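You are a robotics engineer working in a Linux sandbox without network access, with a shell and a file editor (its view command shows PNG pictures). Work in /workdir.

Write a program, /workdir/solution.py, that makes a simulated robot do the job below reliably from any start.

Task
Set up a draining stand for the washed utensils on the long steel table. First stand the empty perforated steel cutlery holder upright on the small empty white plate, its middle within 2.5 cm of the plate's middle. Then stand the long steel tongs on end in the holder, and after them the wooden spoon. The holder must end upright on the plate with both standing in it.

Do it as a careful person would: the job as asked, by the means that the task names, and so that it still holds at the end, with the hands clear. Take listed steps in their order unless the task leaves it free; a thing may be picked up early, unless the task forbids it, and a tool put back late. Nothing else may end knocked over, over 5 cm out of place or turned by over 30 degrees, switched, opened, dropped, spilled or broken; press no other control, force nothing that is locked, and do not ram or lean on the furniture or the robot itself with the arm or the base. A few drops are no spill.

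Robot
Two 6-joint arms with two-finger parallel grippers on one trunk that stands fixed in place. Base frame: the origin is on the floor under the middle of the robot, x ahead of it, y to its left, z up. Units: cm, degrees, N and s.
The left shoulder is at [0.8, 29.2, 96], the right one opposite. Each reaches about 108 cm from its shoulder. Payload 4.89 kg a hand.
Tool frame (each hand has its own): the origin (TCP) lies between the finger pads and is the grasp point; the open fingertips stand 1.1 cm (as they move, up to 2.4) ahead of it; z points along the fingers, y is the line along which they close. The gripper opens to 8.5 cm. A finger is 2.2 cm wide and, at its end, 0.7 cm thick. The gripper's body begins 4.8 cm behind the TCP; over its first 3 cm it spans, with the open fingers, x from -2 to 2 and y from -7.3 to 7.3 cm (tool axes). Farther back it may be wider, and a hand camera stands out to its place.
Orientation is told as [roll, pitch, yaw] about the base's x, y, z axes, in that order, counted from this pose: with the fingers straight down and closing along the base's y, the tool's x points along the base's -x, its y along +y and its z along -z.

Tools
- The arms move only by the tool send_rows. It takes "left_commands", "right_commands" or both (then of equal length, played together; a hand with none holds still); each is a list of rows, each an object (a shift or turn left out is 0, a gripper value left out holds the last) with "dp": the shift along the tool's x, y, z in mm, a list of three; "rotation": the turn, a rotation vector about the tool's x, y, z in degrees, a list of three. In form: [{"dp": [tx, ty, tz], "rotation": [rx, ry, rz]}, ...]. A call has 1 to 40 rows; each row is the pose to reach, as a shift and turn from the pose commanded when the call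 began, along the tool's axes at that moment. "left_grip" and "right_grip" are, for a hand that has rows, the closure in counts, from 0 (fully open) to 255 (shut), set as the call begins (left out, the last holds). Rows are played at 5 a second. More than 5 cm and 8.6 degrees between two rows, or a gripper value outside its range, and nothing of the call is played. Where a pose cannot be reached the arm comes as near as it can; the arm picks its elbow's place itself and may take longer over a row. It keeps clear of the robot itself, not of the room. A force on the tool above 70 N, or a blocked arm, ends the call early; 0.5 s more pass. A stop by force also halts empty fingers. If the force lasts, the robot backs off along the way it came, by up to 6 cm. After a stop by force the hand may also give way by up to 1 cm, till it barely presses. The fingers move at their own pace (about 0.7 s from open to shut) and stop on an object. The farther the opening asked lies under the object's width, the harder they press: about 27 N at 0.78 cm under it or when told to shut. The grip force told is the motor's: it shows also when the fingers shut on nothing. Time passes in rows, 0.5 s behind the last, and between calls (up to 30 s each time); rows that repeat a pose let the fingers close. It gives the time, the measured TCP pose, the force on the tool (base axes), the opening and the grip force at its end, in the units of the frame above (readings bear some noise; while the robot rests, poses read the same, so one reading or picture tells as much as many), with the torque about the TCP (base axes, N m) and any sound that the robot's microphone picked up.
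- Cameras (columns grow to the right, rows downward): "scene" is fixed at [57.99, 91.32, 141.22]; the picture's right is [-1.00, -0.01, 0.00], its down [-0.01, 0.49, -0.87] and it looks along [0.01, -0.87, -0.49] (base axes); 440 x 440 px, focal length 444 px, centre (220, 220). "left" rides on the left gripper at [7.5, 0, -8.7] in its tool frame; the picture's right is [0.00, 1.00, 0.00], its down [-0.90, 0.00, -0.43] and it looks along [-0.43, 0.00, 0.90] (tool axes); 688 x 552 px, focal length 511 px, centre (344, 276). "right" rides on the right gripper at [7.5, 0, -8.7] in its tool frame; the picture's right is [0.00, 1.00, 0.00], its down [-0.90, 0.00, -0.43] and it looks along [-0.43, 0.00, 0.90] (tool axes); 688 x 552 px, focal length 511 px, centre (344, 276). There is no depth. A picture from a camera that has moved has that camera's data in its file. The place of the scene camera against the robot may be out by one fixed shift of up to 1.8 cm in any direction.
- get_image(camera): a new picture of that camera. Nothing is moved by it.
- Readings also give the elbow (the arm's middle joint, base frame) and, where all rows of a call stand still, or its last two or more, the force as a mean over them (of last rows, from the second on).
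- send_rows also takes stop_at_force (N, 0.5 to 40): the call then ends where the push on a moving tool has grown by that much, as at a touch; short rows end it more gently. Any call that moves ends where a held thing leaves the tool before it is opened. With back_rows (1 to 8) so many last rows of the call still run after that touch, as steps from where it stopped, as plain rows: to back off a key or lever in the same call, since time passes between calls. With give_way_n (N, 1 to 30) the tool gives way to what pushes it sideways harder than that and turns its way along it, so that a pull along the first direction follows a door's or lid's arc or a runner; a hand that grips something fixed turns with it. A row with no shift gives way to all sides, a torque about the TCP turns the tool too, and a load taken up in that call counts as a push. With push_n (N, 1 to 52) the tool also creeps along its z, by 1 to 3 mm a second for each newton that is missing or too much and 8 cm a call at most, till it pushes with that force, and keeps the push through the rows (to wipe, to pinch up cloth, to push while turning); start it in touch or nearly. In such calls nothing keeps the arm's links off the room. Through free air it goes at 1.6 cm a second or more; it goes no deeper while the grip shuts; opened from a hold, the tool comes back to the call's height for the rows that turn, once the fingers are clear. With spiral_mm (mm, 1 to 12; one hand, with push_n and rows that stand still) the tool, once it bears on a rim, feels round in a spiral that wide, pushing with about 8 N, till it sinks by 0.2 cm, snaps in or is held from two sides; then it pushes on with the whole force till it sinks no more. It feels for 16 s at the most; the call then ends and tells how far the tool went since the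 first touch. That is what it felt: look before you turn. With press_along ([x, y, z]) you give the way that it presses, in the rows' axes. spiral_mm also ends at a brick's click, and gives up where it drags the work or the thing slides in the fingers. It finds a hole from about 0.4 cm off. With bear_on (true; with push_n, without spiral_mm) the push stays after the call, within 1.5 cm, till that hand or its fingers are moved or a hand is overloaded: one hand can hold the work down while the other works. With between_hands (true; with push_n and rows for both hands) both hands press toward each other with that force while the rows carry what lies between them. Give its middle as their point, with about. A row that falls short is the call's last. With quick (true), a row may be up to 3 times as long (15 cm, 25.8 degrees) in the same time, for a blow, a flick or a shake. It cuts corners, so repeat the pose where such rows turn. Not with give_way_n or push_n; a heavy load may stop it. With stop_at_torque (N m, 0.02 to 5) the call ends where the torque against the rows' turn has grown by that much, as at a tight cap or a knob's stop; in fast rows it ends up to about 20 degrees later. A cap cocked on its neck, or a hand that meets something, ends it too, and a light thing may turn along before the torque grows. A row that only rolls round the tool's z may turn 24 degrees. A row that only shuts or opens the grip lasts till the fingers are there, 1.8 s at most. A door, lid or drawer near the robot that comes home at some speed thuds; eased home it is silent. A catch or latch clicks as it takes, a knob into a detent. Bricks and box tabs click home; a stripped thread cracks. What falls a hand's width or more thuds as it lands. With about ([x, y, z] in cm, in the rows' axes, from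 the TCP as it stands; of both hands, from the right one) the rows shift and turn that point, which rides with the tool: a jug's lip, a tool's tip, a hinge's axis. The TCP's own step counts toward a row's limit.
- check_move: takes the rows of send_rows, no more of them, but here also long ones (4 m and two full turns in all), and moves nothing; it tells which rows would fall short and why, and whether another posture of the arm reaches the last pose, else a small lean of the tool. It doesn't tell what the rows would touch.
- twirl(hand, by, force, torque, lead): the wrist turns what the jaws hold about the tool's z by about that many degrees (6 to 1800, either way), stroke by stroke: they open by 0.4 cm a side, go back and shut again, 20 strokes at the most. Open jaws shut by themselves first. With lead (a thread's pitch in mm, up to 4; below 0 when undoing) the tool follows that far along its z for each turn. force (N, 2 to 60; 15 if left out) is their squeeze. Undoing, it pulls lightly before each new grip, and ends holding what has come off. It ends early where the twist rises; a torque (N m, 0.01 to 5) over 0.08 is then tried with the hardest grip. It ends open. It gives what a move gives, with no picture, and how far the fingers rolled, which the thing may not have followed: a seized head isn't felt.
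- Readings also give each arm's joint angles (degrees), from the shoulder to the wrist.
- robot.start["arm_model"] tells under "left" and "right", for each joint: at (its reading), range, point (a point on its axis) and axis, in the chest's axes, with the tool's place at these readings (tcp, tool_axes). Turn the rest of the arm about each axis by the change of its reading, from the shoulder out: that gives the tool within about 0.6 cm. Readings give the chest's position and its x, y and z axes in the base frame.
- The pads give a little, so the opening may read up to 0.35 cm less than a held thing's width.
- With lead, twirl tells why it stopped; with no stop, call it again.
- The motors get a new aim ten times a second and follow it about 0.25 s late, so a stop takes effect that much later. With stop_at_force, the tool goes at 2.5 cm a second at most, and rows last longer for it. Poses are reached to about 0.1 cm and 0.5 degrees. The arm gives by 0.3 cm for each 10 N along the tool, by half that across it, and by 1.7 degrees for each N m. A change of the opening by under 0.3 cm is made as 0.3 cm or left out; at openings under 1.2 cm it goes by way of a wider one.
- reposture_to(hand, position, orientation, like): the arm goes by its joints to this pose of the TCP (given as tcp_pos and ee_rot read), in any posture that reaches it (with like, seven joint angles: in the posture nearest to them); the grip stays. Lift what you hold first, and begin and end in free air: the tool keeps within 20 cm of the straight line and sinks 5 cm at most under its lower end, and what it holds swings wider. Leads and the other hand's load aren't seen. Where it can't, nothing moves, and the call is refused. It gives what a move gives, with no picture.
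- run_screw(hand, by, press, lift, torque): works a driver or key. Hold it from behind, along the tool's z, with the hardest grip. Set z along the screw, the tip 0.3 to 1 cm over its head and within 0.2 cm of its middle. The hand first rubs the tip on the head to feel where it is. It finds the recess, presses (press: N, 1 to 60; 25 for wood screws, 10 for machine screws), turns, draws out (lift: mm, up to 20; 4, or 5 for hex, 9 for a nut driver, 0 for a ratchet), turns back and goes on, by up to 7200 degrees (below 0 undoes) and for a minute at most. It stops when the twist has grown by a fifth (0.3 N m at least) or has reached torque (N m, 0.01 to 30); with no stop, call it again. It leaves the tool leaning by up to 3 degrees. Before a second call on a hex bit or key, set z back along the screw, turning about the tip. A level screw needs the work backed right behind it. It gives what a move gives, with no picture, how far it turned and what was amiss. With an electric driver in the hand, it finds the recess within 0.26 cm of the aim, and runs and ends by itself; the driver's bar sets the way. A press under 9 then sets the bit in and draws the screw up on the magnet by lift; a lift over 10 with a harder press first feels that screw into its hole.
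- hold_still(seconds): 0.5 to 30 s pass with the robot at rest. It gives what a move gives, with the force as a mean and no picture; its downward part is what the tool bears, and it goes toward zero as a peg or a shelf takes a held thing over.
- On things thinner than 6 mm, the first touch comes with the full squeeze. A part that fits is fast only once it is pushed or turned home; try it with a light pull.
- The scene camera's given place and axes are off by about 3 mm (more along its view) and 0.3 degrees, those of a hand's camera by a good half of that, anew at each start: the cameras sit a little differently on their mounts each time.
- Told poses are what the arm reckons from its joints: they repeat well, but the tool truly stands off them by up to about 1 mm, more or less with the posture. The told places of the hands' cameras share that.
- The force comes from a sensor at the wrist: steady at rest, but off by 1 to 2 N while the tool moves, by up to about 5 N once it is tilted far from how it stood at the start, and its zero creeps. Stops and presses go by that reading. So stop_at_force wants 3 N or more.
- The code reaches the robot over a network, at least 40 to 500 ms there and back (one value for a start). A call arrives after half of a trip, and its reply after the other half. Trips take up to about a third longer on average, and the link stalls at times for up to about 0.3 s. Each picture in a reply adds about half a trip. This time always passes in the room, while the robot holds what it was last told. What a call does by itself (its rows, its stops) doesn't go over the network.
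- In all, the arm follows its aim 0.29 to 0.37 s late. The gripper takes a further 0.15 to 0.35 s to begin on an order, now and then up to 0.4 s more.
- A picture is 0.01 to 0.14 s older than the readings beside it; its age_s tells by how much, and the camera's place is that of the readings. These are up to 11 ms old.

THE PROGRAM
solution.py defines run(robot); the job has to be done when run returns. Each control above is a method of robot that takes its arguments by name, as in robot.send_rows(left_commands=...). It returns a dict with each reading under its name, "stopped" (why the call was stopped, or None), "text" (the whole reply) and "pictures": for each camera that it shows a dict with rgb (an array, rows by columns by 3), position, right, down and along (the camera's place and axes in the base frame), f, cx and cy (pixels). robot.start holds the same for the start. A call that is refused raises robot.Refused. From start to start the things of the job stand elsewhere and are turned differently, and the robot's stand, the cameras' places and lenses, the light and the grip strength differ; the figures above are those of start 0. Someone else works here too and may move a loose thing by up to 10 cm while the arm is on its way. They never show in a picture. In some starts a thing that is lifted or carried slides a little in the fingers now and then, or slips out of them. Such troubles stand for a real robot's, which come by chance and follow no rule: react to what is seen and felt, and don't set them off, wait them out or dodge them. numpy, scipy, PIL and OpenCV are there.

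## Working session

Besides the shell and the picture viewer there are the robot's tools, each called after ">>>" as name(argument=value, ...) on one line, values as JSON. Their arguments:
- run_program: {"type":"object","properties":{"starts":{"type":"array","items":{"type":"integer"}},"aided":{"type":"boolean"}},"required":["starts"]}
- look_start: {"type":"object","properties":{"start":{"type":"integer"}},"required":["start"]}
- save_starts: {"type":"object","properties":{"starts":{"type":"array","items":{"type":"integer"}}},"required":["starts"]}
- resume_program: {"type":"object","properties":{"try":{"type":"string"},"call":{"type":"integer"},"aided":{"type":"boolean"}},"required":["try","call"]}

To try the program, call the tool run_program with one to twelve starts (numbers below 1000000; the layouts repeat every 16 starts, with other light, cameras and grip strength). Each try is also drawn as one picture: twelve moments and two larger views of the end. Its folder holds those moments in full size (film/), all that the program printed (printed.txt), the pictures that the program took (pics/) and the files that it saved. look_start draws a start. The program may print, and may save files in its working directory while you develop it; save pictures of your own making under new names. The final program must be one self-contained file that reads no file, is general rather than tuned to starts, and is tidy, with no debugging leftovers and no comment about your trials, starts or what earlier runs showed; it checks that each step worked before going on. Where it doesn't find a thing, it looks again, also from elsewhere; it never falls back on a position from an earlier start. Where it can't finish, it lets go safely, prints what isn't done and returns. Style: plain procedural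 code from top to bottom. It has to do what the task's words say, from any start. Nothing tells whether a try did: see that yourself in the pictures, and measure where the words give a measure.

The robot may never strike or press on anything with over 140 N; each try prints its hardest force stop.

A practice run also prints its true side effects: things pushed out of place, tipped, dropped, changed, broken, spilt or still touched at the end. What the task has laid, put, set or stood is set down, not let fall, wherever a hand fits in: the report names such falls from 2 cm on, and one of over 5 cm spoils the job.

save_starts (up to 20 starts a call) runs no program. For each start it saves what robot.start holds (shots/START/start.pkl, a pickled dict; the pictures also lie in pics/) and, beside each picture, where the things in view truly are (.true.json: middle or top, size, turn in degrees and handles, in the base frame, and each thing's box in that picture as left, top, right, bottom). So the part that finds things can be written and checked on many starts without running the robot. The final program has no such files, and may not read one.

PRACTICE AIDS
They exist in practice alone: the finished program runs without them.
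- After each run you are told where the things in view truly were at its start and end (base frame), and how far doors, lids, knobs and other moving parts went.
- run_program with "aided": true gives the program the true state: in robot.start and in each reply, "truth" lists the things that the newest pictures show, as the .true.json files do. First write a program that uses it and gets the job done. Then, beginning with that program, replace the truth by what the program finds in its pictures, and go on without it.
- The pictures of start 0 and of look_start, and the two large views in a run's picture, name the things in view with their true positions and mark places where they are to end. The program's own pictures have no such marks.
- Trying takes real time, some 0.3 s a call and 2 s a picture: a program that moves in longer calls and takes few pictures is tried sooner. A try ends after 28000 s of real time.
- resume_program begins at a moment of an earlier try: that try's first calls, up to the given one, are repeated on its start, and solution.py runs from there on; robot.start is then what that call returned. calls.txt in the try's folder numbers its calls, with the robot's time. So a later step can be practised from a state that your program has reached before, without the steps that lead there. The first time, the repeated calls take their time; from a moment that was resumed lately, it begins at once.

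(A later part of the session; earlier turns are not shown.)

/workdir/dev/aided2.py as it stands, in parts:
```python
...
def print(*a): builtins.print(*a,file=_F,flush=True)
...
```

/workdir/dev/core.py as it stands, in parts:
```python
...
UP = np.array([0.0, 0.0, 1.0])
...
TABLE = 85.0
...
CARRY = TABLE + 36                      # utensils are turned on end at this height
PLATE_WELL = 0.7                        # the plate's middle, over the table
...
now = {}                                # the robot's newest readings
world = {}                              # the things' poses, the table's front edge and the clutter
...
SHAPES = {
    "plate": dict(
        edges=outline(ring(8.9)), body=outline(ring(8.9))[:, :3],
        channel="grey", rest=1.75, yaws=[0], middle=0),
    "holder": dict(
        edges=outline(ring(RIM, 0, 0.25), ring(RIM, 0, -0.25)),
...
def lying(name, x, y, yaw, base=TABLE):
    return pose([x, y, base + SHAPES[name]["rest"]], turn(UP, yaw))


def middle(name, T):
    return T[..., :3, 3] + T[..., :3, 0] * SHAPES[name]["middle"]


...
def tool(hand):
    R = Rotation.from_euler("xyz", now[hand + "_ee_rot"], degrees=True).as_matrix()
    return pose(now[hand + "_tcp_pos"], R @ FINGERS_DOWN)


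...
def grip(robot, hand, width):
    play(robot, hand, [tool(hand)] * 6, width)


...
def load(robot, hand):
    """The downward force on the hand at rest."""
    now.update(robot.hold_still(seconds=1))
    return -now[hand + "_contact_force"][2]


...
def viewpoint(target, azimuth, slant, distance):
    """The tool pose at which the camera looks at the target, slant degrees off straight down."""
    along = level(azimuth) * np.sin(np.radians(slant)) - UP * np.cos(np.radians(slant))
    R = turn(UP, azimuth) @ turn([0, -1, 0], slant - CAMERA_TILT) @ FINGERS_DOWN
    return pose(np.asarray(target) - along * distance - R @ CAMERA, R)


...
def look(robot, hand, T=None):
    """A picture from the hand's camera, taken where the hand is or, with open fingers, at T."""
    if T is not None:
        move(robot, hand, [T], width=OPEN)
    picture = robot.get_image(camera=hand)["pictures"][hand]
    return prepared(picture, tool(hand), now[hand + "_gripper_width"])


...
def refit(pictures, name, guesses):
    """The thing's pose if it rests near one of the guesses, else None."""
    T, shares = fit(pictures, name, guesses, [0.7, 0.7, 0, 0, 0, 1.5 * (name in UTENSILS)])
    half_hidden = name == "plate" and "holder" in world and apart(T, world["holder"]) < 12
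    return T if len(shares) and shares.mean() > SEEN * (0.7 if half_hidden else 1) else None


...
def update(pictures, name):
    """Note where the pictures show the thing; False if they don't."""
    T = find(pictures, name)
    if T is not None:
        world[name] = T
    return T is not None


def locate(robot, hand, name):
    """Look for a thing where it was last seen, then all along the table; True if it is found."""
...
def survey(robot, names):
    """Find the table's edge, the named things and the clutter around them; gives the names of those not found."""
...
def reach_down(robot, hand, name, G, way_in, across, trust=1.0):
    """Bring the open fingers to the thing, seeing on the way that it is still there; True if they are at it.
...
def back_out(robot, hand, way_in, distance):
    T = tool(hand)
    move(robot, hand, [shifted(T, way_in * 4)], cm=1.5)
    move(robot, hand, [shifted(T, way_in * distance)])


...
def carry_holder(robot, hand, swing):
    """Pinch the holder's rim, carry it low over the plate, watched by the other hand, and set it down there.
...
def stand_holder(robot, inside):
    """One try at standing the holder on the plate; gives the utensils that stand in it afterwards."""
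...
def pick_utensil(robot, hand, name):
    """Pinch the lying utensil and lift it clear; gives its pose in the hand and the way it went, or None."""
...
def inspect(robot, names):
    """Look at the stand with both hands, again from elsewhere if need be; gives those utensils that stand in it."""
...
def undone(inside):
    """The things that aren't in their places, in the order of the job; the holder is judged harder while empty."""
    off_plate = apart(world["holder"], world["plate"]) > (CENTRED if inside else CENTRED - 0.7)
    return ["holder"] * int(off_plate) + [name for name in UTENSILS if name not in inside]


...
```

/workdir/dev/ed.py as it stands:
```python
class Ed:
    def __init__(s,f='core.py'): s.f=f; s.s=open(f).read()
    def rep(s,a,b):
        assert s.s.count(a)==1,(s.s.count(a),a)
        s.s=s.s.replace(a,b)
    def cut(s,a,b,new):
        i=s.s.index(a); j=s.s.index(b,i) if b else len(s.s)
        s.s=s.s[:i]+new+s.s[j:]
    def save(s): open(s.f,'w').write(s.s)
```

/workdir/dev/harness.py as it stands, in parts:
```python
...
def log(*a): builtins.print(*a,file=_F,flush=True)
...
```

>>> run_program(starts=[60,61,50,51,52,53,54,55], aided=true)

```text
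start 60: the program ran to its end; ended at 118 s after 81 calls; force stops 0; side effects: none; picture: runs/041_start60/film.png
truly, at the start (base frame, cm): cutlery holder middle [82.7, 30.7, 91.8], turned -87.0 degrees; side plate middle [75.6, -1.2, 85.9], turned -165.0 degrees; long tongs middle [69.4, -42.7, 86.3], turned -77.0 degrees; wooden spoon middle [71.0, 30.8, 85.8], turned -90.0 degrees
truly, at the end (base frame, cm): cutlery holder middle [75.0, -1.3, 92.5], turned -103.0 degrees; side plate middle [75.6, -1.2, 85.9], turned -165.0 degrees; long tongs middle [69.4, -42.7, 86.3], turned -77.0 degrees; wooden spoon middle [71.0, 30.8, 85.8], turned -90.0 degrees; serving spoon middle [83.3, -40.7, 100.0], turned 119.0 degrees; serving spoon middle [85.0, -37.3, 99.3], turned 136.0 degrees; griddle turner middle [77.2, -44.5, 99.4], turned -75.0 degrees; serving spoon middle [88.7, -34.9, 100.4], turned 99.0 degrees; serving spoon middle [85.8, -43.4, 99.7], turned 92.0 degrees; serving spoon middle [89.9, -37.6, 98.3], turned 75.0 degrees; serving spoon middle [88.4, -45.7, 100.0], turned -66.0 degrees

start 61: the program ran to its end; ended at 107 s after 68 calls; force stops 0; side effects: none; picture: runs/041_start61/film.png
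truly, at the start (base frame, cm): cutlery holder middle [87.6, 26.3, 91.8], turned 108.0 degrees; side plate middle [82.6, -3.5, 85.9], turned -71.0 degrees; long tongs middle [74.4, -42.7, 86.3], turned -77.0 degrees; wooden spoon middle [74.9, 37.0, 85.8], turned -93.0 degrees
truly, at the end (base frame, cm): cutlery holder middle [81.9, -3.4, 92.5], turned 86.0 degrees; side plate middle [82.6, -3.5, 85.9], turned -71.0 degrees; long tongs middle [74.4, -42.7, 86.3], turned -77.0 degrees; wooden spoon middle [74.9, 37.0, 85.8], turned -93.0 degrees; serving spoon middle [88.3, -40.7, 100.0], turned 119.0 degrees; serving spoon middle [90.0, -37.3, 99.3], turned 136.0 degrees; griddle turner middle [82.2, -44.5, 99.4], turned -75.0 degrees; serving spoon middle [93.7, -34.9, 100.4], turned 99.0 degrees; serving spoon middle [90.8, -43.4, 99.7], turned 92.0 degrees; serving spoon middle [94.9, -37.6, 98.3], turned 75.0 degrees; serving spoon middle [93.4, -45.7, 100.0], turned -66.0 degrees; serving spoon middle [97.2, -44.4, 99.6], turned -10.0 degrees; serving spoon middle [99.8, -37.8, 100.0], turned -26.0 degrees; serving spoon middle [100.0, -40.8, 100.0], turned -29.0 degrees

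start 50: the program ran to its end; ended at 100 s after 59 calls; force stops 0; side effects: none; picture: runs/041_start50/film.png
truly, at the start (base frame, cm): cutlery holder middle [87.0, 11.0, 91.8], turned -90.0 degrees; side plate middle [80.5, -15.3, 85.9], turned -84.0 degrees; long tongs middle [74.4, -42.7, 86.3], turned -77.0 degrees; wooden spoon middle [81.6, 36.7, 85.8], turned -85.0 degrees
truly, at the end (base frame, cm): cutlery holder middle [81.0, -15.3, 92.5], turned -96.0 degrees; side plate middle [80.5, -15.3, 85.9], turned -84.0 degrees; long tongs middle [74.4, -42.7, 86.3], turned -77.0 degrees; wooden spoon middle [81.6, 36.7, 85.8], turned -85.0 degrees; serving spoon middle [88.3, -40.7, 100.0], turned 119.0 degrees; griddle turner middle [82.2, -44.5, 99.4], turned -75.0 degrees; serving spoon middle [90.0, -37.3, 99.3], turned 136.0 degrees; serving spoon middle [90.8, -43.4, 99.7], turned 92.0 degrees; serving spoon middle [93.7, -34.9, 100.4], turned 99.0 degrees; serving spoon middle [93.4, -45.7, 100.0], turned -66.0 degrees; serving spoon middle [94.9, -37.6, 98.3], turned 75.0 degrees; serving spoon middle [87.7, -56.7, 101.5], turned -77.0 degrees; serving spoon middle [97.2, -44.4, 99.6], turned -10.0 degrees; table fork middle [81.7, -66.5, 97.0], turned 103.0 degrees; serving spoon middle [100.0, -40.8, 100.0], turned -29.0 degrees; serving spoon middle [99.8, -37.8, 100.0], turned -26.0 degrees

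start 51: the program ran to its end; ended at 103 s after 59 calls; force stops 0; side effects: none; picture: runs/041_start51/film.png
truly, at the start (base frame, cm): cutlery holder middle [76.6, 12.7, 91.8], turned 75.0 degrees; side plate middle [74.0, -10.0, 85.9], turned -90.0 degrees; long tongs middle [64.4, -42.7, 86.3], turned -77.0 degrees; wooden spoon middle [64.0, 21.8, 85.8], turned 95.0 degrees; griddle turner middle [72.3, -44.5, 99.4], turned -75.0 degrees; serving spoon middle [80.0, -37.2, 99.3], turned 136.0 degrees; serving spoon middle [78.4, -40.7, 100.0], turned 119.0 degrees
truly, at the end (base frame, cm): cutlery holder middle [74.2, -10.3, 92.5], turned 60.0 degrees; side plate middle [74.0, -10.0, 85.9], turned -90.0 degrees; long tongs middle [64.4, -42.7, 86.3], turned -77.0 degrees; wooden spoon middle [64.0, 21.8, 85.8], turned 95.0 degrees; serving spoon middle [78.4, -40.7, 100.0], turned 119.0 degrees; serving spoon middle [80.0, -37.2, 99.3], turned 136.0 degrees; griddle turner middle [72.3, -44.5, 99.4], turned -75.0 degrees; serving spoon middle [80.8, -43.4, 99.7], turned 92.0 degrees; serving spoon middle [83.7, -34.9, 100.4], turned 99.0 degrees; serving spoon middle [83.5, -45.7, 100.0], turned -66.0 degrees; serving spoon middle [84.9, -37.5, 98.3], turned 75.0 degrees; serving spoon middle [87.2, -44.4, 99.6], turned -10.0 degrees; serving spoon middle [89.8, -37.8, 100.0], turned -26.0 degrees; serving spoon middle [90.0, -40.8, 100.0], turned -29.0 degrees; serving spoon middle [77.7, -56.7, 101.5], turned -77.0 degrees; tall steel pot middle [84.1, -39.9, 95.0], turned -90.0 degrees

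start 52: the program ran to its end; ended at 110 s after 59 calls; force stops 0; side effects: none; picture: runs/041_start52/film.png
truly, at the start (base frame, cm): cutlery holder middle [83.4, 11.3, 91.8], turned 4.0 degrees; side plate middle [80.2, -12.8, 85.9], turned -82.0 degrees; long tongs middle [69.4, -47.7, 86.3], turned -77.0 degrees; wooden spoon middle [71.0, 25.8, 85.8], turned -90.0 degrees
truly, at the end (base frame, cm): cutlery holder middle [79.9, -13.2, 92.5], turned -11.0 degrees; side plate middle [80.2, -12.8, 85.9], turned -82.0 degrees; long tongs middle [69.4, -47.7, 86.3], turned -77.0 degrees; wooden spoon middle [71.0, 25.8, 85.8], turned -90.0 degrees; serving spoon middle [83.3, -45.7, 100.0], turned 119.0 degrees; serving spoon middle [85.0, -42.3, 99.3], turned 136.0 degrees; griddle turner middle [77.2, -49.5, 99.4], turned -75.0 degrees; serving spoon middle [85.8, -48.4, 99.7], turned 92.0 degrees; serving spoon middle [88.7, -39.9, 100.4], turned 99.0 degrees; serving spoon middle [88.4, -50.7, 100.0], turned -66.0 degrees; serving spoon middle [89.9, -42.6, 98.3], turned 75.0 degrees; serving spoon middle [92.2, -49.4, 99.6], turned -10.0 degrees; serving spoon middle [94.8, -42.8, 100.0], turned -26.0 degrees; serving spoon middle [95.0, -45.8, 100.0], turned -29.0 degrees; serving spoon middle [82.7, -61.7, 101.5], turned -77.0 degrees; tall steel pot middle [89.1, -44.9, 95.0], turned -90.0 degrees
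truly, parts that move: tongs arm turns from 0 (shut) to 14 (open) degrees: -0 at the start, -0 to -0 on the way, -0 at the end

start 53: the program ran to its end; ended at 103 s after 68 calls; force stops 0; side effects: none; picture: runs/041_start53/film.png
truly, at the start (base frame, cm): cutlery holder middle [71.5, 9.6, 91.8], turned 18.0 degrees; side plate middle [71.1, -18.1, 85.9], turned 79.0 degrees; long tongs middle [64.4, -47.7, 86.3], turned -77.0 degrees; wooden spoon middle [76.9, 43.8, 85.8], turned -85.0 degrees; serving spoon middle [80.0, -42.3, 99.3], turned 136.0 degrees; serving spoon middle [78.3, -45.7, 100.0], turned 119.0 degrees; serving spoon middle [83.7, -39.9, 100.4], turned 99.0 degrees; griddle turner middle [72.2, -49.5, 99.4], turned -75.0 degrees; serving spoon middle [80.8, -48.4, 99.7], turned 92.0 degrees; serving spoon middle [84.9, -42.6, 98.3], turned 75.0 degrees
truly, at the end (base frame, cm): cutlery holder middle [70.3, -18.2, 92.5], turned 1.0 degrees; side plate middle [71.1, -18.1, 85.9], turned 79.0 degrees; long tongs middle [64.4, -47.7, 86.3], turned -77.0 degrees; wooden spoon middle [76.9, 43.8, 85.8], turned -85.0 degrees; serving spoon middle [78.3, -45.7, 100.0], turned 119.0 degrees; griddle turner middle [72.2, -49.5, 99.4], turned -75.0 degrees; serving spoon middle [80.0, -42.3, 99.3], turned 136.0 degrees; serving spoon middle [80.8, -48.4, 99.7], turned 92.0 degrees; serving spoon middle [83.7, -39.9, 100.4], turned 99.0 degrees; serving spoon middle [83.4, -50.7, 100.0], turned -66.0 degrees; serving spoon middle [84.9, -42.6, 98.3], turned 75.0 degrees; serving spoon middle [87.2, -49.4, 99.6], turned -10.0 degrees; serving spoon middle [77.7, -61.7, 101.5], turned -77.0 degrees; serving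 spoon middle [89.8, -42.8, 100.0], turned -26.0 degrees; serving spoon middle [90.0, -45.8, 100.0], turned -29.0 degrees; table fork middle [71.7, -71.5, 97.0], turned 103.0 degrees

start 54: the program ran to its end; ended at 106 s after 68 calls; force stops 0; side effects: none; picture: runs/041_start54/film.png
truly, at the start (base frame, cm): cutlery holder middle [77.0, 6.0, 91.8], turned -90.0 degrees; side plate middle [67.1, -19.9, 85.9], turned -89.0 degrees; long tongs middle [64.4, -47.7, 86.3], turned -77.0 degrees; wooden spoon middle [66.0, 25.8, 85.8], turned -90.0 degrees
truly, at the end (base frame, cm): cutlery holder middle [66.3, -19.8, 92.5], turned -108.0 degrees; side plate middle [67.1, -19.9, 85.9], turned -89.0 degrees; long tongs middle [64.4, -47.7, 86.3], turned -77.0 degrees; wooden spoon middle [66.0, 25.8, 85.8], turned -90.0 degrees; griddle turner middle [72.2, -49.5, 99.4], turned -75.0 degrees; serving spoon middle [78.3, -45.7, 100.0], turned 119.0 degrees; serving spoon middle [80.0, -42.3, 99.3], turned 136.0 degrees; serving spoon middle [80.8, -48.4, 99.7], turned 92.0 degrees; serving spoon middle [83.7, -39.9, 100.4], turned 99.0 degrees; serving spoon middle [83.4, -50.7, 100.0], turned -66.0 degrees; serving spoon middle [77.7, -61.7, 101.5], turned -77.0 degrees; serving spoon middle [84.9, -42.6, 98.3], turned 75.0 degrees; table fork middle [71.7, -71.5, 97.0], turned 103.0 degrees
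truly, parts that move: tongs arm turns from 0 (shut) to 14 (open) degrees: -0 at the start, -0 to -0 on the way, -0 at the end

start 55: the program ran to its end; ended at 117 s after 77 calls; force stops 0; side effects: none; picture: runs/041_start55/film.png
truly, at the start (base frame, cm): cutlery holder middle [77.0, 11.0, 91.8], turned -90.0 degrees; side plate middle [70.7, -11.8, 85.9], turned -86.0 degrees; long tongs middle [64.4, -42.7, 86.3], turned -77.0 degrees; wooden spoon middle [66.0, 30.8, 85.8], turned -90.0 degrees
truly, at the end (base frame, cm): cutlery holder middle [70.4, -12.1, 92.5], turned -104.0 degrees; side plate middle [70.7, -11.8, 85.9], turned -86.0 degrees; long tongs middle [64.4, -42.7, 86.3], turned -77.0 degrees; wooden spoon middle [66.0, 30.8, 85.8], turned -90.0 degrees; serving spoon middle [78.4, -40.7, 100.0], turned 119.0 degrees; griddle turner middle [72.3, -44.5, 99.4], turned -75.0 degrees; serving spoon middle [80.0, -37.2, 99.3], turned 136.0 degrees; serving spoon middle [80.8, -43.4, 99.7], turned 92.0 degrees; serving spoon middle [83.7, -34.9, 100.4], turned 99.0 degrees; serving spoon middle [83.5, -45.7, 100.0], turned -66.0 degrees; serving spoon middle [84.9, -37.5, 98.3], turned 75.0 degrees; serving spoon middle [87.2, -44.4, 99.6], turned -10.0 degrees; serving spoon middle [77.7, -56.7, 101.5], turned -77.0 degrees; serving spoon middle [89.8, -37.8, 100.0], turned -26.0 degrees; serving spoon middle [90.0, -40.8, 100.0], turned -29.0 degrees
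truly, parts that move: tongs arm turns from 0 (shut) to 14 (open) degrees: -0 at the start, -0 to -0 on the way, -0 at the end
```

```bash
cd /workdir && for r in runs/041_*; do echo $r $(grep -E "^  load|^  hangs|STOP|carry_holder" $r/out.txt | sed -E "s/  load\['[a-z]+'\] -> ([-0-9.]+).*/\1/; s/  hangs.*-> True.*//; s/  hangs.*-> False.*/NOHANG/; s/.*(w [0-9.]+) F.*stop_at_force': ([0-9]).*STOP stopped in row ([0-9]+).*/[stop\2 r\3 \1]/; s/.*left the tool.*/LEFT/; s/  carry_holder.*/|/"); done
```

```text
runs/041_start50 -0.20 2.10 1.60 pic 18 carry_holder right pic 19 carry_holder right pic 20 carry_holder left [stop4 r29 w 0.8] |
runs/041_start51 0.10 2.60 2.30 pic 18 carry_holder right pic 19 carry_holder right pic 20 carry_holder left [stop4 r30 w 0.84] |
runs/041_start52 -0.70 1.60 1.70 pic 18 carry_holder right pic 19 carry_holder right pic 20 carry_holder left [stop4 r30 w 0.73] |
runs/041_start53 -2.10 0.40 0.50 pic 18 carry_holder right pic 19 carry_holder right pic 20 carry_holder left -0.20 0.20 pic 21 carry_holder right pic 22 carry_holder right pic 23 carry_holder left [stop4 r26 w 0.89] |
runs/041_start54 -0.60 2.00 1.80 pic 18 carry_holder right pic 19 carry_holder right pic 20 carry_holder left 1.80 1.90 pic 21 carry_holder right pic 22 carry_holder right pic 23 carry_holder left [stop4 r26 w 0.75] |
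runs/041_start55 0.10 2.40 2.10 pic 18 carry_holder right pic 19 carry_holder right pic 20 carry_holder left 2.20 2.20 pic 21 carry_holder right pic 22 carry_holder right pic 23 carry_holder left 2.40 2.30 pic 24 carry_holder right pic 25 carry_holder right pic 26 carry_holder left [stop4 r26 w 0.88] |
runs/041_start60 -1.60 1.00 0.90 pic 22 carry_holder right pic 23 carry_holder right pic 24 carry_holder left 0.40 0.80 pic 25 carry_holder right pic 26 carry_holder right pic 27 carry_holder left [stop4 r24 w 0.88] |
runs/041_start61 0.30 2.40 2.60 pic 18 carry_holder right pic 19 carry_holder right pic 20 carry_holder left 2.70 2.80 pic 21 carry_holder right pic 22 carry_holder right pic 23 carry_holder left [stop4 r27 w 0.76] |
```

```bash
cd /workdir && cat > dev/diag.py <<'EOF'

def _run(robot):
    now.update(robot.start)
    world.update(pickle.loads(bytes.fromhex(W)))
    world['plate']=lying('plate',82.5,-3.6,0); world['holder']=lying('holder',88.05,26.1,0)
    hand='left'
    carry_holder(robot, hand, 0)
    world["holder"] = lying("holder", *world["holder"][:2, 3], 0, TABLE + PLATE_WELL)
    grip(robot, hand, 3.5)
    back_out(robot, hand, UP, CARRY - tool(hand)[2, 3])
    inspect(robot, [])
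    for k in range(4):
        if 'holder' in undone([]): stand_holder(robot,[])
EOF
python3 - <<'EOF' >> dev/diag.py
import pickle
W=pickle.load(open('runs/041_start61/world.pkl','rb')); W['clutter']=W['clutter'][::4]
print('W=%r'%pickle.dumps(W).hex())
EOF
cat dev/core.py dev/harness.py dev/diag.py > solution.py
```

```text
(no output)
```

>>> resume_program(try="036_start61", call=39, aided=true)

```text
start 61: the program ran to its end; ended at 139 s after 51 calls; force stops 0; side effects: none; picture: runs/042_start61/film.png
truly, at the start (base frame, cm): cutlery holder middle [87.6, 26.3, 91.8], turned 108.0 degrees; side plate middle [82.6, -3.5, 85.9], turned -71.0 degrees; long tongs middle [74.4, -42.7, 86.3], turned -77.0 degrees; wooden spoon middle [74.9, 37.0, 85.8], turned -93.0 degrees
truly, at the end (base frame, cm): cutlery holder middle [82.0, -3.3, 92.5], turned 88.0 degrees; side plate middle [82.6, -3.5, 85.9], turned -71.0 degrees; long tongs middle [74.4, -42.7, 86.3], turned -77.0 degrees; wooden spoon middle [74.9, 37.0, 85.8], turned -93.0 degrees; serving spoon middle [88.3, -40.7, 100.0], turned 119.0 degrees; serving spoon middle [90.0, -37.3, 99.3], turned 136.0 degrees; griddle turner middle [82.2, -44.5, 99.4], turned -75.0 degrees; serving spoon middle [93.7, -34.9, 100.4], turned 99.0 degrees; serving spoon middle [90.8, -43.4, 99.7], turned 92.0 degrees; serving spoon middle [94.9, -37.6, 98.3], turned 75.0 degrees; serving spoon middle [93.4, -45.7, 100.0], turned -66.0 degrees; serving spoon middle [97.2, -44.4, 99.6], turned -10.0 degrees; serving spoon middle [99.8, -37.8, 100.0], turned -26.0 degrees; serving spoon middle [100.0, -40.8, 100.0], turned -29.0 degrees
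truly, parts that move: tongs arm turns from 0 (shut) to 14 (open) degrees: -0 at the start, -0 to -0 on the way, -0 at the end
```

```bash
cd /workdir && grep -v "^  pic" runs/042_start61/out.txt | cut -c1-180
```

```text
  load['left'] -> 0.20 cpu 0.0
t=58.3 l [88.67, 31.33, 97.1] [-4.5, -24.9, -8.9] w 0.79 F [0.1, 0.1, 0.2]    
t=60.4 l [88.67, 31.37, 100.54] [-4.6, -24.9, -8.9] w 0.79 F [-0.1, -0.3, -2.4]    
  load['left'] -> 2.40 cpu 0.0
  hangs['left'] -> True cpu 0.0
  reachable['left'] -> True cpu 0.0
t=65.3 l [88.04, 26.4, 100.94] [-4.8, -24.8, -11.9] w 0.49 F [-0.2, -1.5, -0.2] {'stop_at_force': 3}  STOP stopped in row 7 (left hand): the force on the tool changed by as much 
  hangs['left'] -> False cpu 0.0
  carry_holder['left'] -> None cpu 0.0
t=67.8 l [88.05, 26.42, 100.84] [-4.8, -24.8, -11.9] w 3.46 F [0.2, -0.9, -0.5]    
t=69.5 l [88.04, 26.44, 104.86] [-4.8, -24.8, -11.9] w 3.46 F [0.4, -0.5, -0.5]    
t=71.6 l [87.99, 26.37, 121.02] [-4.8, -24.8, -11.9] w 3.46 F [0.6, -0.5, -0.2]    
t=74.2 l [65.3, 21.09, 128.52] [0.2, -29.4, -55.1] w 8.51 F [-0.3, -0.1, -1.2]    
t=76.0 r [65.22, -28.3, 128.54] [0.1, -29.6, 55.0] w 8.51 F [-1.1, 1.3, -1.4]    
  fit['plate'] -> [<[82.37 -3.84 86.75] x[1. 0. 0.]>,[0.57 0.5 ]] cpu 0.1 ([82.6, -3.5, 85.9], -71.0, 0, [85.0, 86.8])
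  fit['holder'] -> [<[86.63 20.89 98.58] x[1.   0.   0.02]>,[0.54 0.41]] cpu 0.2 ([86.9, 21.1, 91.8], 108.0, 0, [85.0, 98.5])
  fit['holder'] -> [<[86.92 20.86 98.3 ] x[1. 0. 0.]>,[0.48 0.4 ]] cpu 0.2 ([86.9, 21.1, 91.8], 108.0, 0, [85.0, 98.5])
  inspect[] -> [] cpu 0.8
  reachable['left'] -> True cpu 0.0
  plan_holder[] -> [left,0] cpu 0.0
t=78.6 r [73.3, -18.26, 121.96] [-0.2, -14.6, 64.8] w 8.51 F [-0.2, 0.7, -0.4]    
t=81.1 l [88.14, 25.95, 119.09] [-4.6, -25.0, -13.0] w 4.52 F [-0.1, -0.2, -0.7]    
t=82.7 l [88.14, 26.04, 112.06] [-4.6, -25.0, -12.5] w 4.52 F [-0.7, -0.5, -0.4]    
  fit['holder'] -> [<[87.38 20.77 98.3 ] x[1. 0. 0.]>,[0.53]] cpu 0.0 ([86.9, 21.1, 91.8], 108.0, 0, [85.0, 98.5])
t=84.5 l [88.16, 26.03, 102.1] [-4.6, -25.0, -12.5] w 4.52 F [-0.5, -0.8, 0.1]    
  fit['holder'] -> [<[87.04 21.05 98.3 ] x[1. 0. 0.]>,[0.43]] cpu 0.0 ([86.9, 21.1, 91.8], 108.0, 0, [85.0, 98.5])
t=88.0 l [88.13, 26.24, 97.08] [-4.8, -24.7, -12.8] w 4.52 F [0.2, -0.7, -0.4] {'stop_at_force': 4}   
  fit['holder'] -> [<[88.02 20.57 98.3 ] x[1. 0. 0.]>,[0.34]] cpu 0.0 ([86.9, 21.1, 91.8], 108.0, 0, [85.0, 98.5])
  reach_down['left', 'holder'] -> True cpu 0.2 ([86.9, 21.1, 91.8], 108.0, 0, [85.0, 98.5])
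  load['left'] -> 0.30 cpu 0.0
t=92.2 l [88.12, 26.24, 97.08] [-4.6, -24.7, -12.8] w 0.79 F [-0.1, -0.8, -0.1]    
t=94.3 l [88.18, 26.23, 100.59] [-4.7, -24.7, -12.8] w 0.79 F [0.3, -0.8, -3.0]    
  load['left'] -> 3.10 cpu 0.0
  hangs['left'] -> True cpu 0.0
  reachable['left'] -> True cpu 0.0
t=107.2 l [84.89, 0.88, 100.84] [-4.8, -25.1, -29.0] w 0.73 F [-0.3, 0.2, -2.5] {'stop_at_force': 3}   
  load['left'] -> 2.90 cpu 0.0
  hangs['left'] -> True cpu 0.0
t=110.7 r [64.76, -11.2, 121.97] [0.0, -14.4, 35.0] w 8.51 F [-0.4, 0.6, -0.7]    
t=112.7 r [73.36, -18.18, 122.0] [0.3, -14.5, 65.3] w 8.51 F [-1.0, 0.8, -1.0]    
  fit['plate'] -> [<[82.46 -3.89 86.75] x[1. 0. 0.]>,[0.42 0.41]] cpu 0.2 ([82.6, -3.5, 85.9], -71.0, 0, [85.0, 86.8])
  fit['holder'] -> [<[ 82.61  -3.78 102.3 ] x[ 0.81 -0.58  0.08]>,[0.4 0.4]] cpu 0.2 ([82.7, -3.7, 95.6], 90.0, 2, [88.5, 102.7])
  load['left'] -> 2.70 cpu 0.0
  hangs['left'] -> True cpu 0.0
  reachable['left'] -> True cpu 0.0
t=116.5 l [84.59, 0.79, 100.55] [-4.3, -20.4, -29.2] w 0.73 F [-0.4, -0.3, -2.9] {'stop_at_force': 3}   
  load['left'] -> 2.60 cpu 0.0
  hangs['left'] -> True cpu 0.0
t=120.0 r [64.93, -11.17, 121.97] [-0.2, -14.7, 35.2] w 8.51 F [-0.5, -0.2, -0.8]    
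t=122.0 r [73.36, -18.27, 121.98] [0.2, -14.7, 64.7] w 8.51 F [-0.8, 1.2, -0.5]    
  fit['plate'] -> [<[82.46 -3.94 86.75] x[1. 0. 0.]>,[0.37 0.38]] cpu 0.1 ([82.6, -3.5, 85.9], -71.0, 0, [85.0, 86.8])
  fit['holder'] -> [<[ 82.5   -3.92 101.9 ] x[ 0.83 -0.55 -0.01]>,[0.39 0.42]] cpu 0.2 ([82.1, -3.5, 95.3], 90.0, 3, [88.2, 102.4])
t=128.5 l [84.63, 0.8, 97.97] [-4.4, -20.6, -29.2] w 0.73 F [-0.1, -0.1, -0.7] {'stop_at_force': 4}  STOP stopped in row 26 (left hand): the force on the tool changed by as muc 
  carry_holder['left'] -> None cpu 1.1
t=131.0 l [84.63, 0.79, 97.97] [-4.1, -20.1, -29.3] w 3.46 F [-0.1, -0.2, -1.0]    
t=132.7 l [84.62, 0.77, 101.91] [-4.1, -20.1, -29.3] w 3.46 F [-0.7, 0.1, -0.7]    
t=134.7 l [84.6, 0.93, 119.1] [-4.1, -20.3, -29.2] w 3.46 F [-0.6, -0.3, -1.0]  ERR 1.9 q [16.6, 58.1, 0.0, 1.1, 78.2, 81.6, -12.0]  
t=137.4 l [65.25, 20.91, 128.58] [-0.1, -29.8, -55.3] w 8.51 F [-0.1, -1.2, -1.3]    
t=139.2 r [65.17, -28.66, 128.52] [0.0, -29.7, 55.1] w 8.51 F [-0.9, 1.1, -1.2]    
  fit['plate'] -> [<[82.4  -3.89 86.75] x[1. 0. 0.]>,[0.34 0.39]] cpu 0.2 ([82.6, -3.5, 85.9], -71.0, 0, [85.0, 86.8])
  fit['holder'] -> [<[81.95 -3.67 99.33] x[ 1. -0.  0.]>,[0.4  0.56]] cpu 0.2 ([82.0, -3.3, 92.5], 88.0, 0, [85.7, 99.2])
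  fit['holder'] -> [<[82.04 -3.51 99.  ] x[1. 0. 0.]>,[0.41 0.44]] cpu 0.2 ([82.0, -3.3, 92.5], 88.0, 0, [85.7, 99.2])
  inspect[] -> [] cpu 0.7
END [('plate', ([82.6, -3.5, 85.9], -71.0, 0, [85.0, 86.8])), ('holder', ([82.0, -3.3, 92.5], 88.0, 0, [85.7, 99.2])), ('tongs', ([74.4, -42.7, 86.3], -77.0, 0, [85.0, 87.6])), ('s
```

```bash
cd /workdir && cat > dev/diag.py <<'EOF'

_play2=play
def play(robot,hand,poses,width=None,**o):
    r=_play2(robot,hand,poses,width,**o)
    if hand=='right' and WATCH[0]:
        q=robot.get_image(camera='left')
        log('    TRUTH',[(t["name"][:9],t["centre"],t["yaw"],t["tilt"]) for t in q["truth"] if t["name"] in("griddle turner","long tongs")])
    return r
WATCH=[0]
def _run(robot):
    now.update(robot.start)
    survey(robot,SHAPES)
    look(robot,"left",viewpoint([72,-40,92],-75,62,62)); WATCH[0]=1
    for k in range(4):
        locate(robot,'right','tongs')
        if pick_utensil(robot,'right','tongs'): break
EOF
cat dev/core.py dev/harness.py dev/diag.py > solution.py
```

```text
(no output)
```

>>> resume_program(try="036_start60", call=95, aided=true)

```text
start 60: the program ran to its end; ended at 304 s after 136 calls; force stops 0; side effects: none; picture: runs/043_start60/film.png
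truly, at the start (base frame, cm): cutlery holder middle [82.7, 30.7, 91.8], turned -87.0 degrees; side plate middle [75.6, -1.2, 85.9], turned -165.0 degrees; long tongs middle [69.4, -42.7, 86.3], turned -77.0 degrees; wooden spoon middle [71.0, 30.8, 85.8], turned -90.0 degrees
truly, at the end (base frame, cm): cutlery holder middle [75.0, -0.9, 92.5], turned -116.0 degrees; side plate middle [75.6, -1.2, 85.9], turned -165.0 degrees; long tongs middle [74.7, -36.4, 86.3], turned -88.0 degrees; wooden spoon middle [71.0, 30.8, 85.8], turned -90.0 degrees; griddle turner middle [77.2, -44.5, 99.4], turned -74.0 degrees; serving spoon middle [83.3, -40.7, 100.0], turned 119.0 degrees; tongs arm middle [79.2, -38.7, 86.0], turned to -0.0 degrees (shut 0.0, open 14.0); serving spoon middle [85.0, -37.3, 99.3], turned 136.0 degrees; serving spoon middle [85.8, -43.4, 99.7], turned 92.0 degrees; serving spoon middle [88.7, -34.9, 100.4], turned 99.0 degrees; serving spoon middle [88.4, -45.7, 100.0], turned -65.0 degrees; serving spoon middle [89.9, -37.6, 98.3], turned 75.0 degrees; tall steel pot middle [89.1, -39.9, 95.0], turned -90.0 degrees; table fork middle [76.7, -66.5, 97.0], turned 103.0 degrees; marker pen middle [68.6, -66.8, 85.9], turned -156.0 degrees; table spoon middle [77.5, -63.0, 93.7], turned -82.0 degrees
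truly, parts that move: tongs arm turns from 0 (shut) to 14 (open) degrees: -0 at the start, -0 to -0 on the way, -0 at the end
```

>>> resume_program(try="015_start32", call=82, aided=true)

```text
start 32: the program ran to its end; ended at 234 s after 90 calls; force stops 0; side effects: long tongs is still touched; picture: runs/044_start32/film.png
truly, at the start (base frame, cm): cutlery holder middle [82.0, 16.2, 91.8], turned 72.0 degrees; side plate middle [75.6, -5.1, 85.9], turned 14.0 degrees; long tongs middle [69.4, -42.7, 86.3], turned -77.0 degrees; wooden spoon middle [71.0, 30.8, 85.8], turned -90.0 degrees
truly, at the end (base frame, cm): cutlery holder middle [74.9, -5.3, 92.5], turned 47.0 degrees; side plate middle [75.6, -5.1, 85.9], turned 14.0 degrees; long tongs middle [67.2, -39.4, 119.2], turned -81.0 degrees; wooden spoon middle [71.0, 30.8, 85.8], turned -90.0 degrees; tongs arm middle [71.9, -41.1, 120.1], turned to -0.0 degrees (shut 0.0, open 14.0); serving spoon middle [83.4, -40.7, 100.0], turned 119.0 degrees; serving spoon middle [85.0, -37.2, 99.3], turned 136.0 degrees; serving spoon middle [85.8, -43.4, 99.7], turned 92.0 degrees; griddle turner middle [76.4, -45.7, 95.8], turned -74.0 degrees; serving spoon middle [88.5, -45.8, 100.0], turned -60.0 degrees; serving spoon middle [88.7, -34.9, 100.4], turned 99.0 degrees; serving spoon middle [89.9, -37.5, 98.3], turned 75.0 degrees; serving spoon middle [92.2, -44.4, 99.6], turned -10.0 degrees; serving spoon middle [95.0, -40.8, 100.0], turned -30.0 degrees; table fork middle [76.7, -66.5, 97.0], turned 102.0 degrees; serving spoon middle [94.8, -37.8, 100.0], turned -26.0 degrees
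truly, parts that move: tongs arm turns from 0 (shut) to 14 (open) degrees: -0 at the start, -0 to -0 on the way, -0 at the end
```

```bash
cd /workdir && grep -v "^  pic" runs/043_start60/out.txt | grep -E "plan_|locate|survey|fit\['tongs|reach" | cut -c1-200; echo; grep -v "^  pic" runs/044_start32/out.txt | sed -n '/plan_drag/,$p' | cut -c1-170 | head -40
```

```text
  fit['tongs'] -> [<[ 76.04 -20.58  85.8 ] x[ 0.04 -1.    0.  ]>,[0.42 0.47 0.47 0.49 0.53 0.5 ]] cpu 1.0 ([74.7, -36.4, 86.3], -88.0, 0, [85.0, 87.6])
  survey[] -> [] cpu 16.0
  fit['tongs'] -> [<[ 75.99 -20.55  85.8 ] x[ 0.04 -1.    0.  ]>,[0.51 0.4 ]] cpu 0.2 ([74.7, -36.4, 86.3], -88.0, 0, [85.0, 87.6])
  locate['right', 'tongs'] -> True cpu 1.4
  plan_pick['right', 'tongs'] -> None cpu 2.0
  reachable['right'] -> True cpu 0.0
  plan_drag['right', 'tongs'] -> [<[ 75.65 -39.58  87.17] x[-0.6   0.05 -0.8 ]>,<[ 67.   -39.78  87.17] x[-0.6  -0.05 -0.8 ]>] cpu 0.2
  fit['tongs'] -> [<[ 76.16 -20.76  85.8 ] x[ 0.04 -1.    0.  ]>,[0.59]] cpu 0.1 ([74.7, -36.4, 86.3], -88.0, 0, [85.0, 87.6])
  fit['tongs'] -> [<[ 76.59 -21.35  85.8 ] x[ 0.05 -1.    0.  ]>,[0.51]] cpu 0.1 ([74.7, -36.4, 86.3], -88.0, 0, [85.0, 87.6])
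  fit['tongs'] -> [<[ 76.68 -20.87  85.8 ] x[ 0.06 -1.    0.  ]>,[0.24]] cpu 0.1 ([74.7, -36.4, 86.3], -88.0, 0, [85.0, 87.6])
  reach_down['right', 'tongs'] -> False cpu 0.4 ([74.7, -36.4, 86.3], -88.0, 0, [85.0, 87.6])
  fit['tongs'] -> [<[ 76.06 -20.6   85.8 ] x[ 0.04 -1.    0.  ]>,[0.51 0.4 ]] cpu 0.2 ([74.7, -36.4, 86.3], -88.0, 0, [85.0, 87.6])
  locate['right', 'tongs'] -> True cpu 1.4
  plan_pick['right', 'tongs'] -> None cpu 2.0
  reachable['right'] -> True cpu 0.0
  plan_drag['right', 'tongs'] -> [<[ 75.68 -39.63  87.17] x[-0.6   0.05 -0.8 ]>,<[ 67.   -39.83  87.17] x[-0.6  -0.05 -0.8 ]>] cpu 0.2
  fit['tongs'] -> [<[ 76.22 -20.89  85.8 ] x[ 0.04 -1.    0.  ]>,[0.59]] cpu 0.1 ([74.7, -36.4, 86.3], -88.0, 0, [85.0, 87.6])
  fit['tongs'] -> [<[ 76.78 -21.33  85.8 ] x[ 0.05 -1.    0.  ]>,[0.5]] cpu 0.1 ([74.7, -36.4, 86.3], -88.0, 0, [85.0, 87.6])
  fit['tongs'] -> [<[ 76.88 -20.98  85.8 ] x[ 0.06 -1.    0.  ]>,[0.23]] cpu 0.1 ([74.7, -36.4, 86.3], -88.0, 0, [85.0, 87.6])
  reach_down['right', 'tongs'] -> False cpu 0.4 ([74.7, -36.4, 86.3], -88.0, 0, [85.0, 87.6])
  fit['tongs'] -> [<[ 76.   -20.58  85.8 ] x[ 0.04 -1.    0.  ]>,[0.5 0.4]] cpu 0.2 ([74.7, -36.4, 86.3], -88.0, 0, [85.0, 87.6])
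  locate['right', 'tongs'] -> True cpu 1.4
  plan_pick['right', 'tongs'] -> None cpu 2.0
  reachable['right'] -> True cpu 0.0
  plan_drag['right', 'tongs'] -> [<[ 75.64 -39.62  87.17] x[-0.6   0.05 -0.8 ]>,<[ 67.   -39.81  87.17] x[-0.6  -0.05 -0.8 ]>] cpu 0.2
  fit['tongs'] -> [<[ 76.16 -20.79  85.8 ] x[ 0.04 -1.    0.  ]>,[0.59]] cpu 0.1 ([74.7, -36.4, 86.3], -88.0, 0, [85.0, 87.6])
  fit['tongs'] -> [<[ 76.69 -21.24  85.8 ] x[ 0.04 -1.    0.  ]>,[0.49]] cpu 0.1 ([74.7, -36.4, 86.3], -88.0, 0, [85.0, 87.6])
  fit['tongs'] -> [<[ 76.46 -21.15  85.8 ] x[ 0.08 -1.    0.  ]>,[0.23]] cpu 0.1 ([74.7, -36.4, 86.3], -88.0, 0, [85.0, 87.6])
  reach_down['right', 'tongs'] -> False cpu 0.4 ([74.7, -36.4, 86.3], -88.0, 0, [85.0, 87.6])
  fit['tongs'] -> [<[ 76.01 -20.57  85.8 ] x[ 0.04 -1.    0.  ]>,[0.51 0.4 ]] cpu 0.2 ([74.7, -36.4, 86.3], -88.0, 0, [85.0, 87.6])
  locate['right', 'tongs'] -> True cpu 1.4
  plan_pick['right', 'tongs'] -> None cpu 2.0
  reachable['right'] -> True cpu 0.0
  plan_drag['right', 'tongs'] -> [<[ 75.63 -39.6   87.17] x[-0.6   0.05 -0.8 ]>,<[ 67.   -39.8   87.17] x[-0.6  -0.05 -0.8 ]>] cpu 0.2
  fit['tongs'] -> [<[ 76.16 -20.91  85.8 ] x[ 0.04 -1.    0.  ]>,[0.6]] cpu 0.1 ([74.7, -36.4, 86.3], -88.0, 0, [85.0, 87.6])
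  fit['tongs'] -> [<[ 76.68 -21.36  85.8 ] x[ 0.05 -1.    0.  ]>,[0.48]] cpu 0.1 ([74.7, -36.4, 86.3], -88.0, 0, [85.0, 87.6])
  fit['tongs'] -> [<[ 77.01 -21.09  85.8 ] x[ 0.06 -1.    0.  ]>,[0.22]] cpu 0.1 ([74.7, -36.4, 86.3], -88.0, 0, [85.0, 87.6])
  reach_down['right', 'tongs'] -> False cpu 0.4 ([74.7, -36.4, 86.3], -88.0, 0, [85.0, 87.6])

  plan_drag['right', 'tongs'] -> [<[ 73.8  -39.15  87.22] x[-0.64  0.03 -0.77]>,<[ 66.83 -39.31  87.22] x[-0.64 -0.06 -0.77]>] cpu 0.3
t=180.8 r [54.64, -38.35, 103.26] [0.0, -50.1, -2.2] w 4.52 F [0.2, 0.5, 1.3]    
    TRUTH [('long tong', [73.1, -37.2, 86.3], -85.0, 0), ('griddle t', [77.2, -44.5, 99.4], -74.0, 9)]
t=182.8 r [62.35, -38.71, 96.85] [0.0, -50.0, -2.2] w 4.52 F [0.3, 0.0, 0.8]    
    TRUTH [('long tong', [73.1, -37.2, 86.3], -85.0, 0), ('griddle t', [77.2, -44.5, 99.4], -74.0, 9)]
  fit['tongs'] -> [<[ 73.37 -20.9   85.8 ] x[ 0.08 -1.    0.  ]>,[0.57]] cpu 0.1 ([73.1, -37.2, 86.3], -85.0, 0, [85.0, 87.6])
t=184.7 r [69.93, -39.0, 90.39] [0.0, -49.8, -2.6] w 4.52 F [-0.4, -0.1, 1.0]    
    TRUTH [('long tong', [73.1, -37.2, 86.3], -85.0, 0), ('griddle t', [77.2, -44.5, 99.4], -74.0, 9)]
  fit['tongs'] -> [<[ 73.6  -20.96  85.8 ] x[ 0.07 -1.    0.  ]>,[0.53]] cpu 0.1 ([73.1, -37.2, 86.3], -85.0, 0, [85.0, 87.6])
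t=187.7 r [72.98, -39.08, 87.95] [0.0, -49.9, -2.6] w 4.52 F [0.1, 0.2, 1.0] {'stop_at_force': 5}   
    TRUTH [('long tong', [73.1, -37.2, 86.3], -85.0, 0), ('griddle t', [77.2, -44.5, 99.4], -74.0, 9)]
t=192.2 r [73.78, -39.16, 87.26] [0.0, -50.0, -2.1] w 4.52 F [0.3, 0.1, 2.0] {'stop_at_force': 4}  STOP stopped in row 19 (right hand): the force on the tool changed by a
    TRUTH [('long tong', [73.1, -37.2, 86.3], -85.0, 0), ('griddle t', [77.2, -44.5, 99.4], -74.0, 9)]
t=193.2 r [73.79, -39.15, 87.43] [0.0, -50.0, -2.1] w 4.52 F [0.3, 0.4, 0.6]    
    TRUTH [('long tong', [73.1, -37.2, 86.3], -85.0, 0), ('griddle t', [77.2, -44.5, 99.4], -74.0, 9)]
  fit['tongs'] -> [<[ 73.27 -25.42  85.8 ] x[ 0.07 -1.    0.  ]>,[0.34]] cpu 0.1 ([73.1, -37.2, 86.3], -85.0, 0, [85.0, 87.6])
  reach_down['right', 'tongs'] -> True cpu 0.4 ([73.1, -37.2, 86.3], -85.0, 0, [85.0, 87.6])
t=194.9 r [66.85, -39.31, 87.9] [-0.2, -50.4, 5.1] w 4.52 F [1.6, 0.0, 2.8]    
    TRUTH [('long tong', [66.9, -37.4, 86.3], -78.0, 0), ('griddle t', [77.2, -44.5, 99.3], -74.0, 9)]
t=195.9 r [67.19, -39.34, 88.15] [-0.2, -50.2, 5.1] w 4.52 F [0.3, 0.5, 0.6]    
    TRUTH [('long tong', [66.9, -37.4, 86.3], -78.0, 0), ('griddle t', [76.4, -45.7, 95.8], -74.0, 29)]
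t=197.5 r [64.15, -39.56, 90.74] [-0.2, -50.3, 5.1] w 4.52 F [0.3, 0.4, 0.4]    
    TRUTH [('long tong', [66.9, -37.4, 86.3], -78.0, 0), ('griddle t', [76.4, -45.7, 95.8], -74.0, 29)]
t=199.8 r [47.99, -41.02, 104.17] [-0.2, -50.3, 5.2] w 4.52 F [0.6, 0.3, 0.2]    
    TRUTH [('long tong', [66.9, -37.4, 86.3], -78.0, 0), ('griddle t', [76.4, -45.7, 95.8], -74.0, 29)]
t=202.4 r [60.37, -32.56, 123.89] [0.0, -5.5, -0.1] w 8.51 F [-0.4, 0.3, 0.0]    
    TRUTH [('long tong', [66.9, -37.4, 86.3], -78.0, 0), ('griddle t', [76.4, -45.7, 95.8], -74.0, 29)]
t=204.3 r [66.67, -42.63, 126.48] [0.1, 4.6, 0.1] w 8.51 F [-0.1, 0.5, 0.1]    
    TRUTH [('long tong', [66.9, -37.4, 86.3], -78.0, 0), ('griddle t', [76.4, -45.7, 95.8], -74.0, 29)]
  fit['tongs'] -> [<[ 65.48 -21.31  85.8 ] x[ 0.2  -0.98  0.  ]>,[0.44 0.58]] cpu 0.2 ([66.9, -37.4, 86.3], -78.0, 0, [85.0, 87.6])
  locate['right', 'tongs'] -> True cpu 1.6
  reachable['right'] -> True cpu 0.0
  plan_pick['right', 'tongs'] -> [<[ 66.05 -40.71  88.03] x[-0.16  0.93  0.33]>,2.40,<[17.37  0.31  8.94] x[-0.93  0.12 -0.34]>,[<[ 66.05 -40.71  89.23] x[-0.16  0.93  0.
t=211.6 r [59.65, -51.49, 115.25] [15.9, 19.2, -80.1] w 2.43 F [0.5, 1.0, 0.6]    
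    TRUTH [('long tong', [66.9, -37.4, 86.3], -78.0, 0), ('griddle t', [76.4, -45.7, 95.8], -74.0, 29)]
t=214.0 r [62.8, -46.07, 101.63] [15.9, 19.2, -80.0] w 2.43 F [0.0, 0.5, 1.1]    
    TRUTH [('long tong', [66.9, -37.4, 86.3], -78.0, 0), ('griddle t', [76.4, -45.7, 95.8], -74.0, 29)]
  fit['tongs'] -> [<[ 65.69 -21.28  85.8 ] x[ 0.19 -0.98  0.  ]>,[0.56]] cpu 0.1 ([66.9, -37.4, 86.3], -78.0, 0, [85.0, 87.6])
t=215.9 r [65.13, -42.47, 92.57] [16.1, 19.6, -80.0] w 2.43 F [0.3, -0.2, 1.0]    
    TRUTH [('long tong', [66.9, -37.4, 86.3], -78.0, 0), ('griddle t', [76.4, -45.7, 95.8], -74.0, 29)]
```

```bash
cd /workdir/dev && python3 - <<'EOF'
from ed import Ed
e=Ed()
e.rep("def reach_down(robot, hand, name, G, way_in, across, trust=1.0):","def reach_down(robot, hand, name, G, way_in, across, grazing=False):")
e.rep("    Of an offset that the camera shows, the share given as trust is taken as real.\n","    Where the camera's view grazes the table, it overrates offsets and shows next to nothing at the end.\n")
e.rep('''        T = refit([look(robot, hand)], name, world[name])
        if not arrived or T is None:
            return False
        offset = trust * (middle(name, T) - middle(name, world[name]))
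''','''        if not arrived or (grazing and not distance):
            return arrived
        T = refit([look(robot, hand)], name, world[name])
        if T is None:
            return False
        offset = (middle(name, T) - middle(name, world[name])) * (0.4 if grazing else 1)
''')
e.rep("G[:3, 0], trust=0.4):","G[:3, 0], grazing=True):")
e.save()
EOF
cd ..; cat dev/core.py dev/harness.py dev/diag.py > solution.py
```

```text
(no output)
```

>>> resume_program(try="036_start60", call=95, aided=true)

```text
start 60: the program ran to its end; ended at 347 s after 164 calls; force stops 0; side effects: long tongs is still touched; picture: runs/045_start60/film.png
truly, at the start (base frame, cm): cutlery holder middle [82.7, 30.7, 91.8], turned -87.0 degrees; side plate middle [75.6, -1.2, 85.9], turned -165.0 degrees; long tongs middle [69.4, -42.7, 86.3], turned -77.0 degrees; wooden spoon middle [71.0, 30.8, 85.8], turned -90.0 degrees
truly, at the end (base frame, cm): cutlery holder middle [75.0, -0.9, 92.5], turned -116.0 degrees; side plate middle [75.6, -1.2, 85.9], turned -165.0 degrees; long tongs middle [67.5, -38.3, 119.2], turned -79.0 degrees; wooden spoon middle [71.0, 30.8, 85.8], turned -90.0 degrees; tongs arm middle [72.2, -39.8, 120.1], turned to -0.0 degrees (shut 0.0, open 14.0); serving spoon middle [83.3, -40.7, 100.0], turned 119.0 degrees; serving spoon middle [85.0, -37.3, 99.3], turned 136.0 degrees; serving spoon middle [85.8, -43.4, 99.7], turned 92.0 degrees; griddle turner middle [76.4, -45.7, 95.8], turned -74.0 degrees; serving spoon middle [88.5, -45.8, 100.0], turned -62.0 degrees; serving spoon middle [88.7, -34.9, 100.4], turned 99.0 degrees; serving spoon middle [89.9, -37.6, 98.2], turned 75.0 degrees; serving spoon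 middle [92.2, -44.4, 99.6], turned -10.0 degrees; serving spoon middle [95.0, -40.8, 100.0], turned -30.0 degrees; serving spoon middle [94.8, -37.8, 100.0], turned -26.0 degrees; table spoon middle [86.5, -56.5, 98.3], turned -96.0 degrees
truly, parts that move: tongs arm turns from 0 (shut) to 14 (open) degrees: -0 at the start, -0 to -0 on the way, -0 at the end
```

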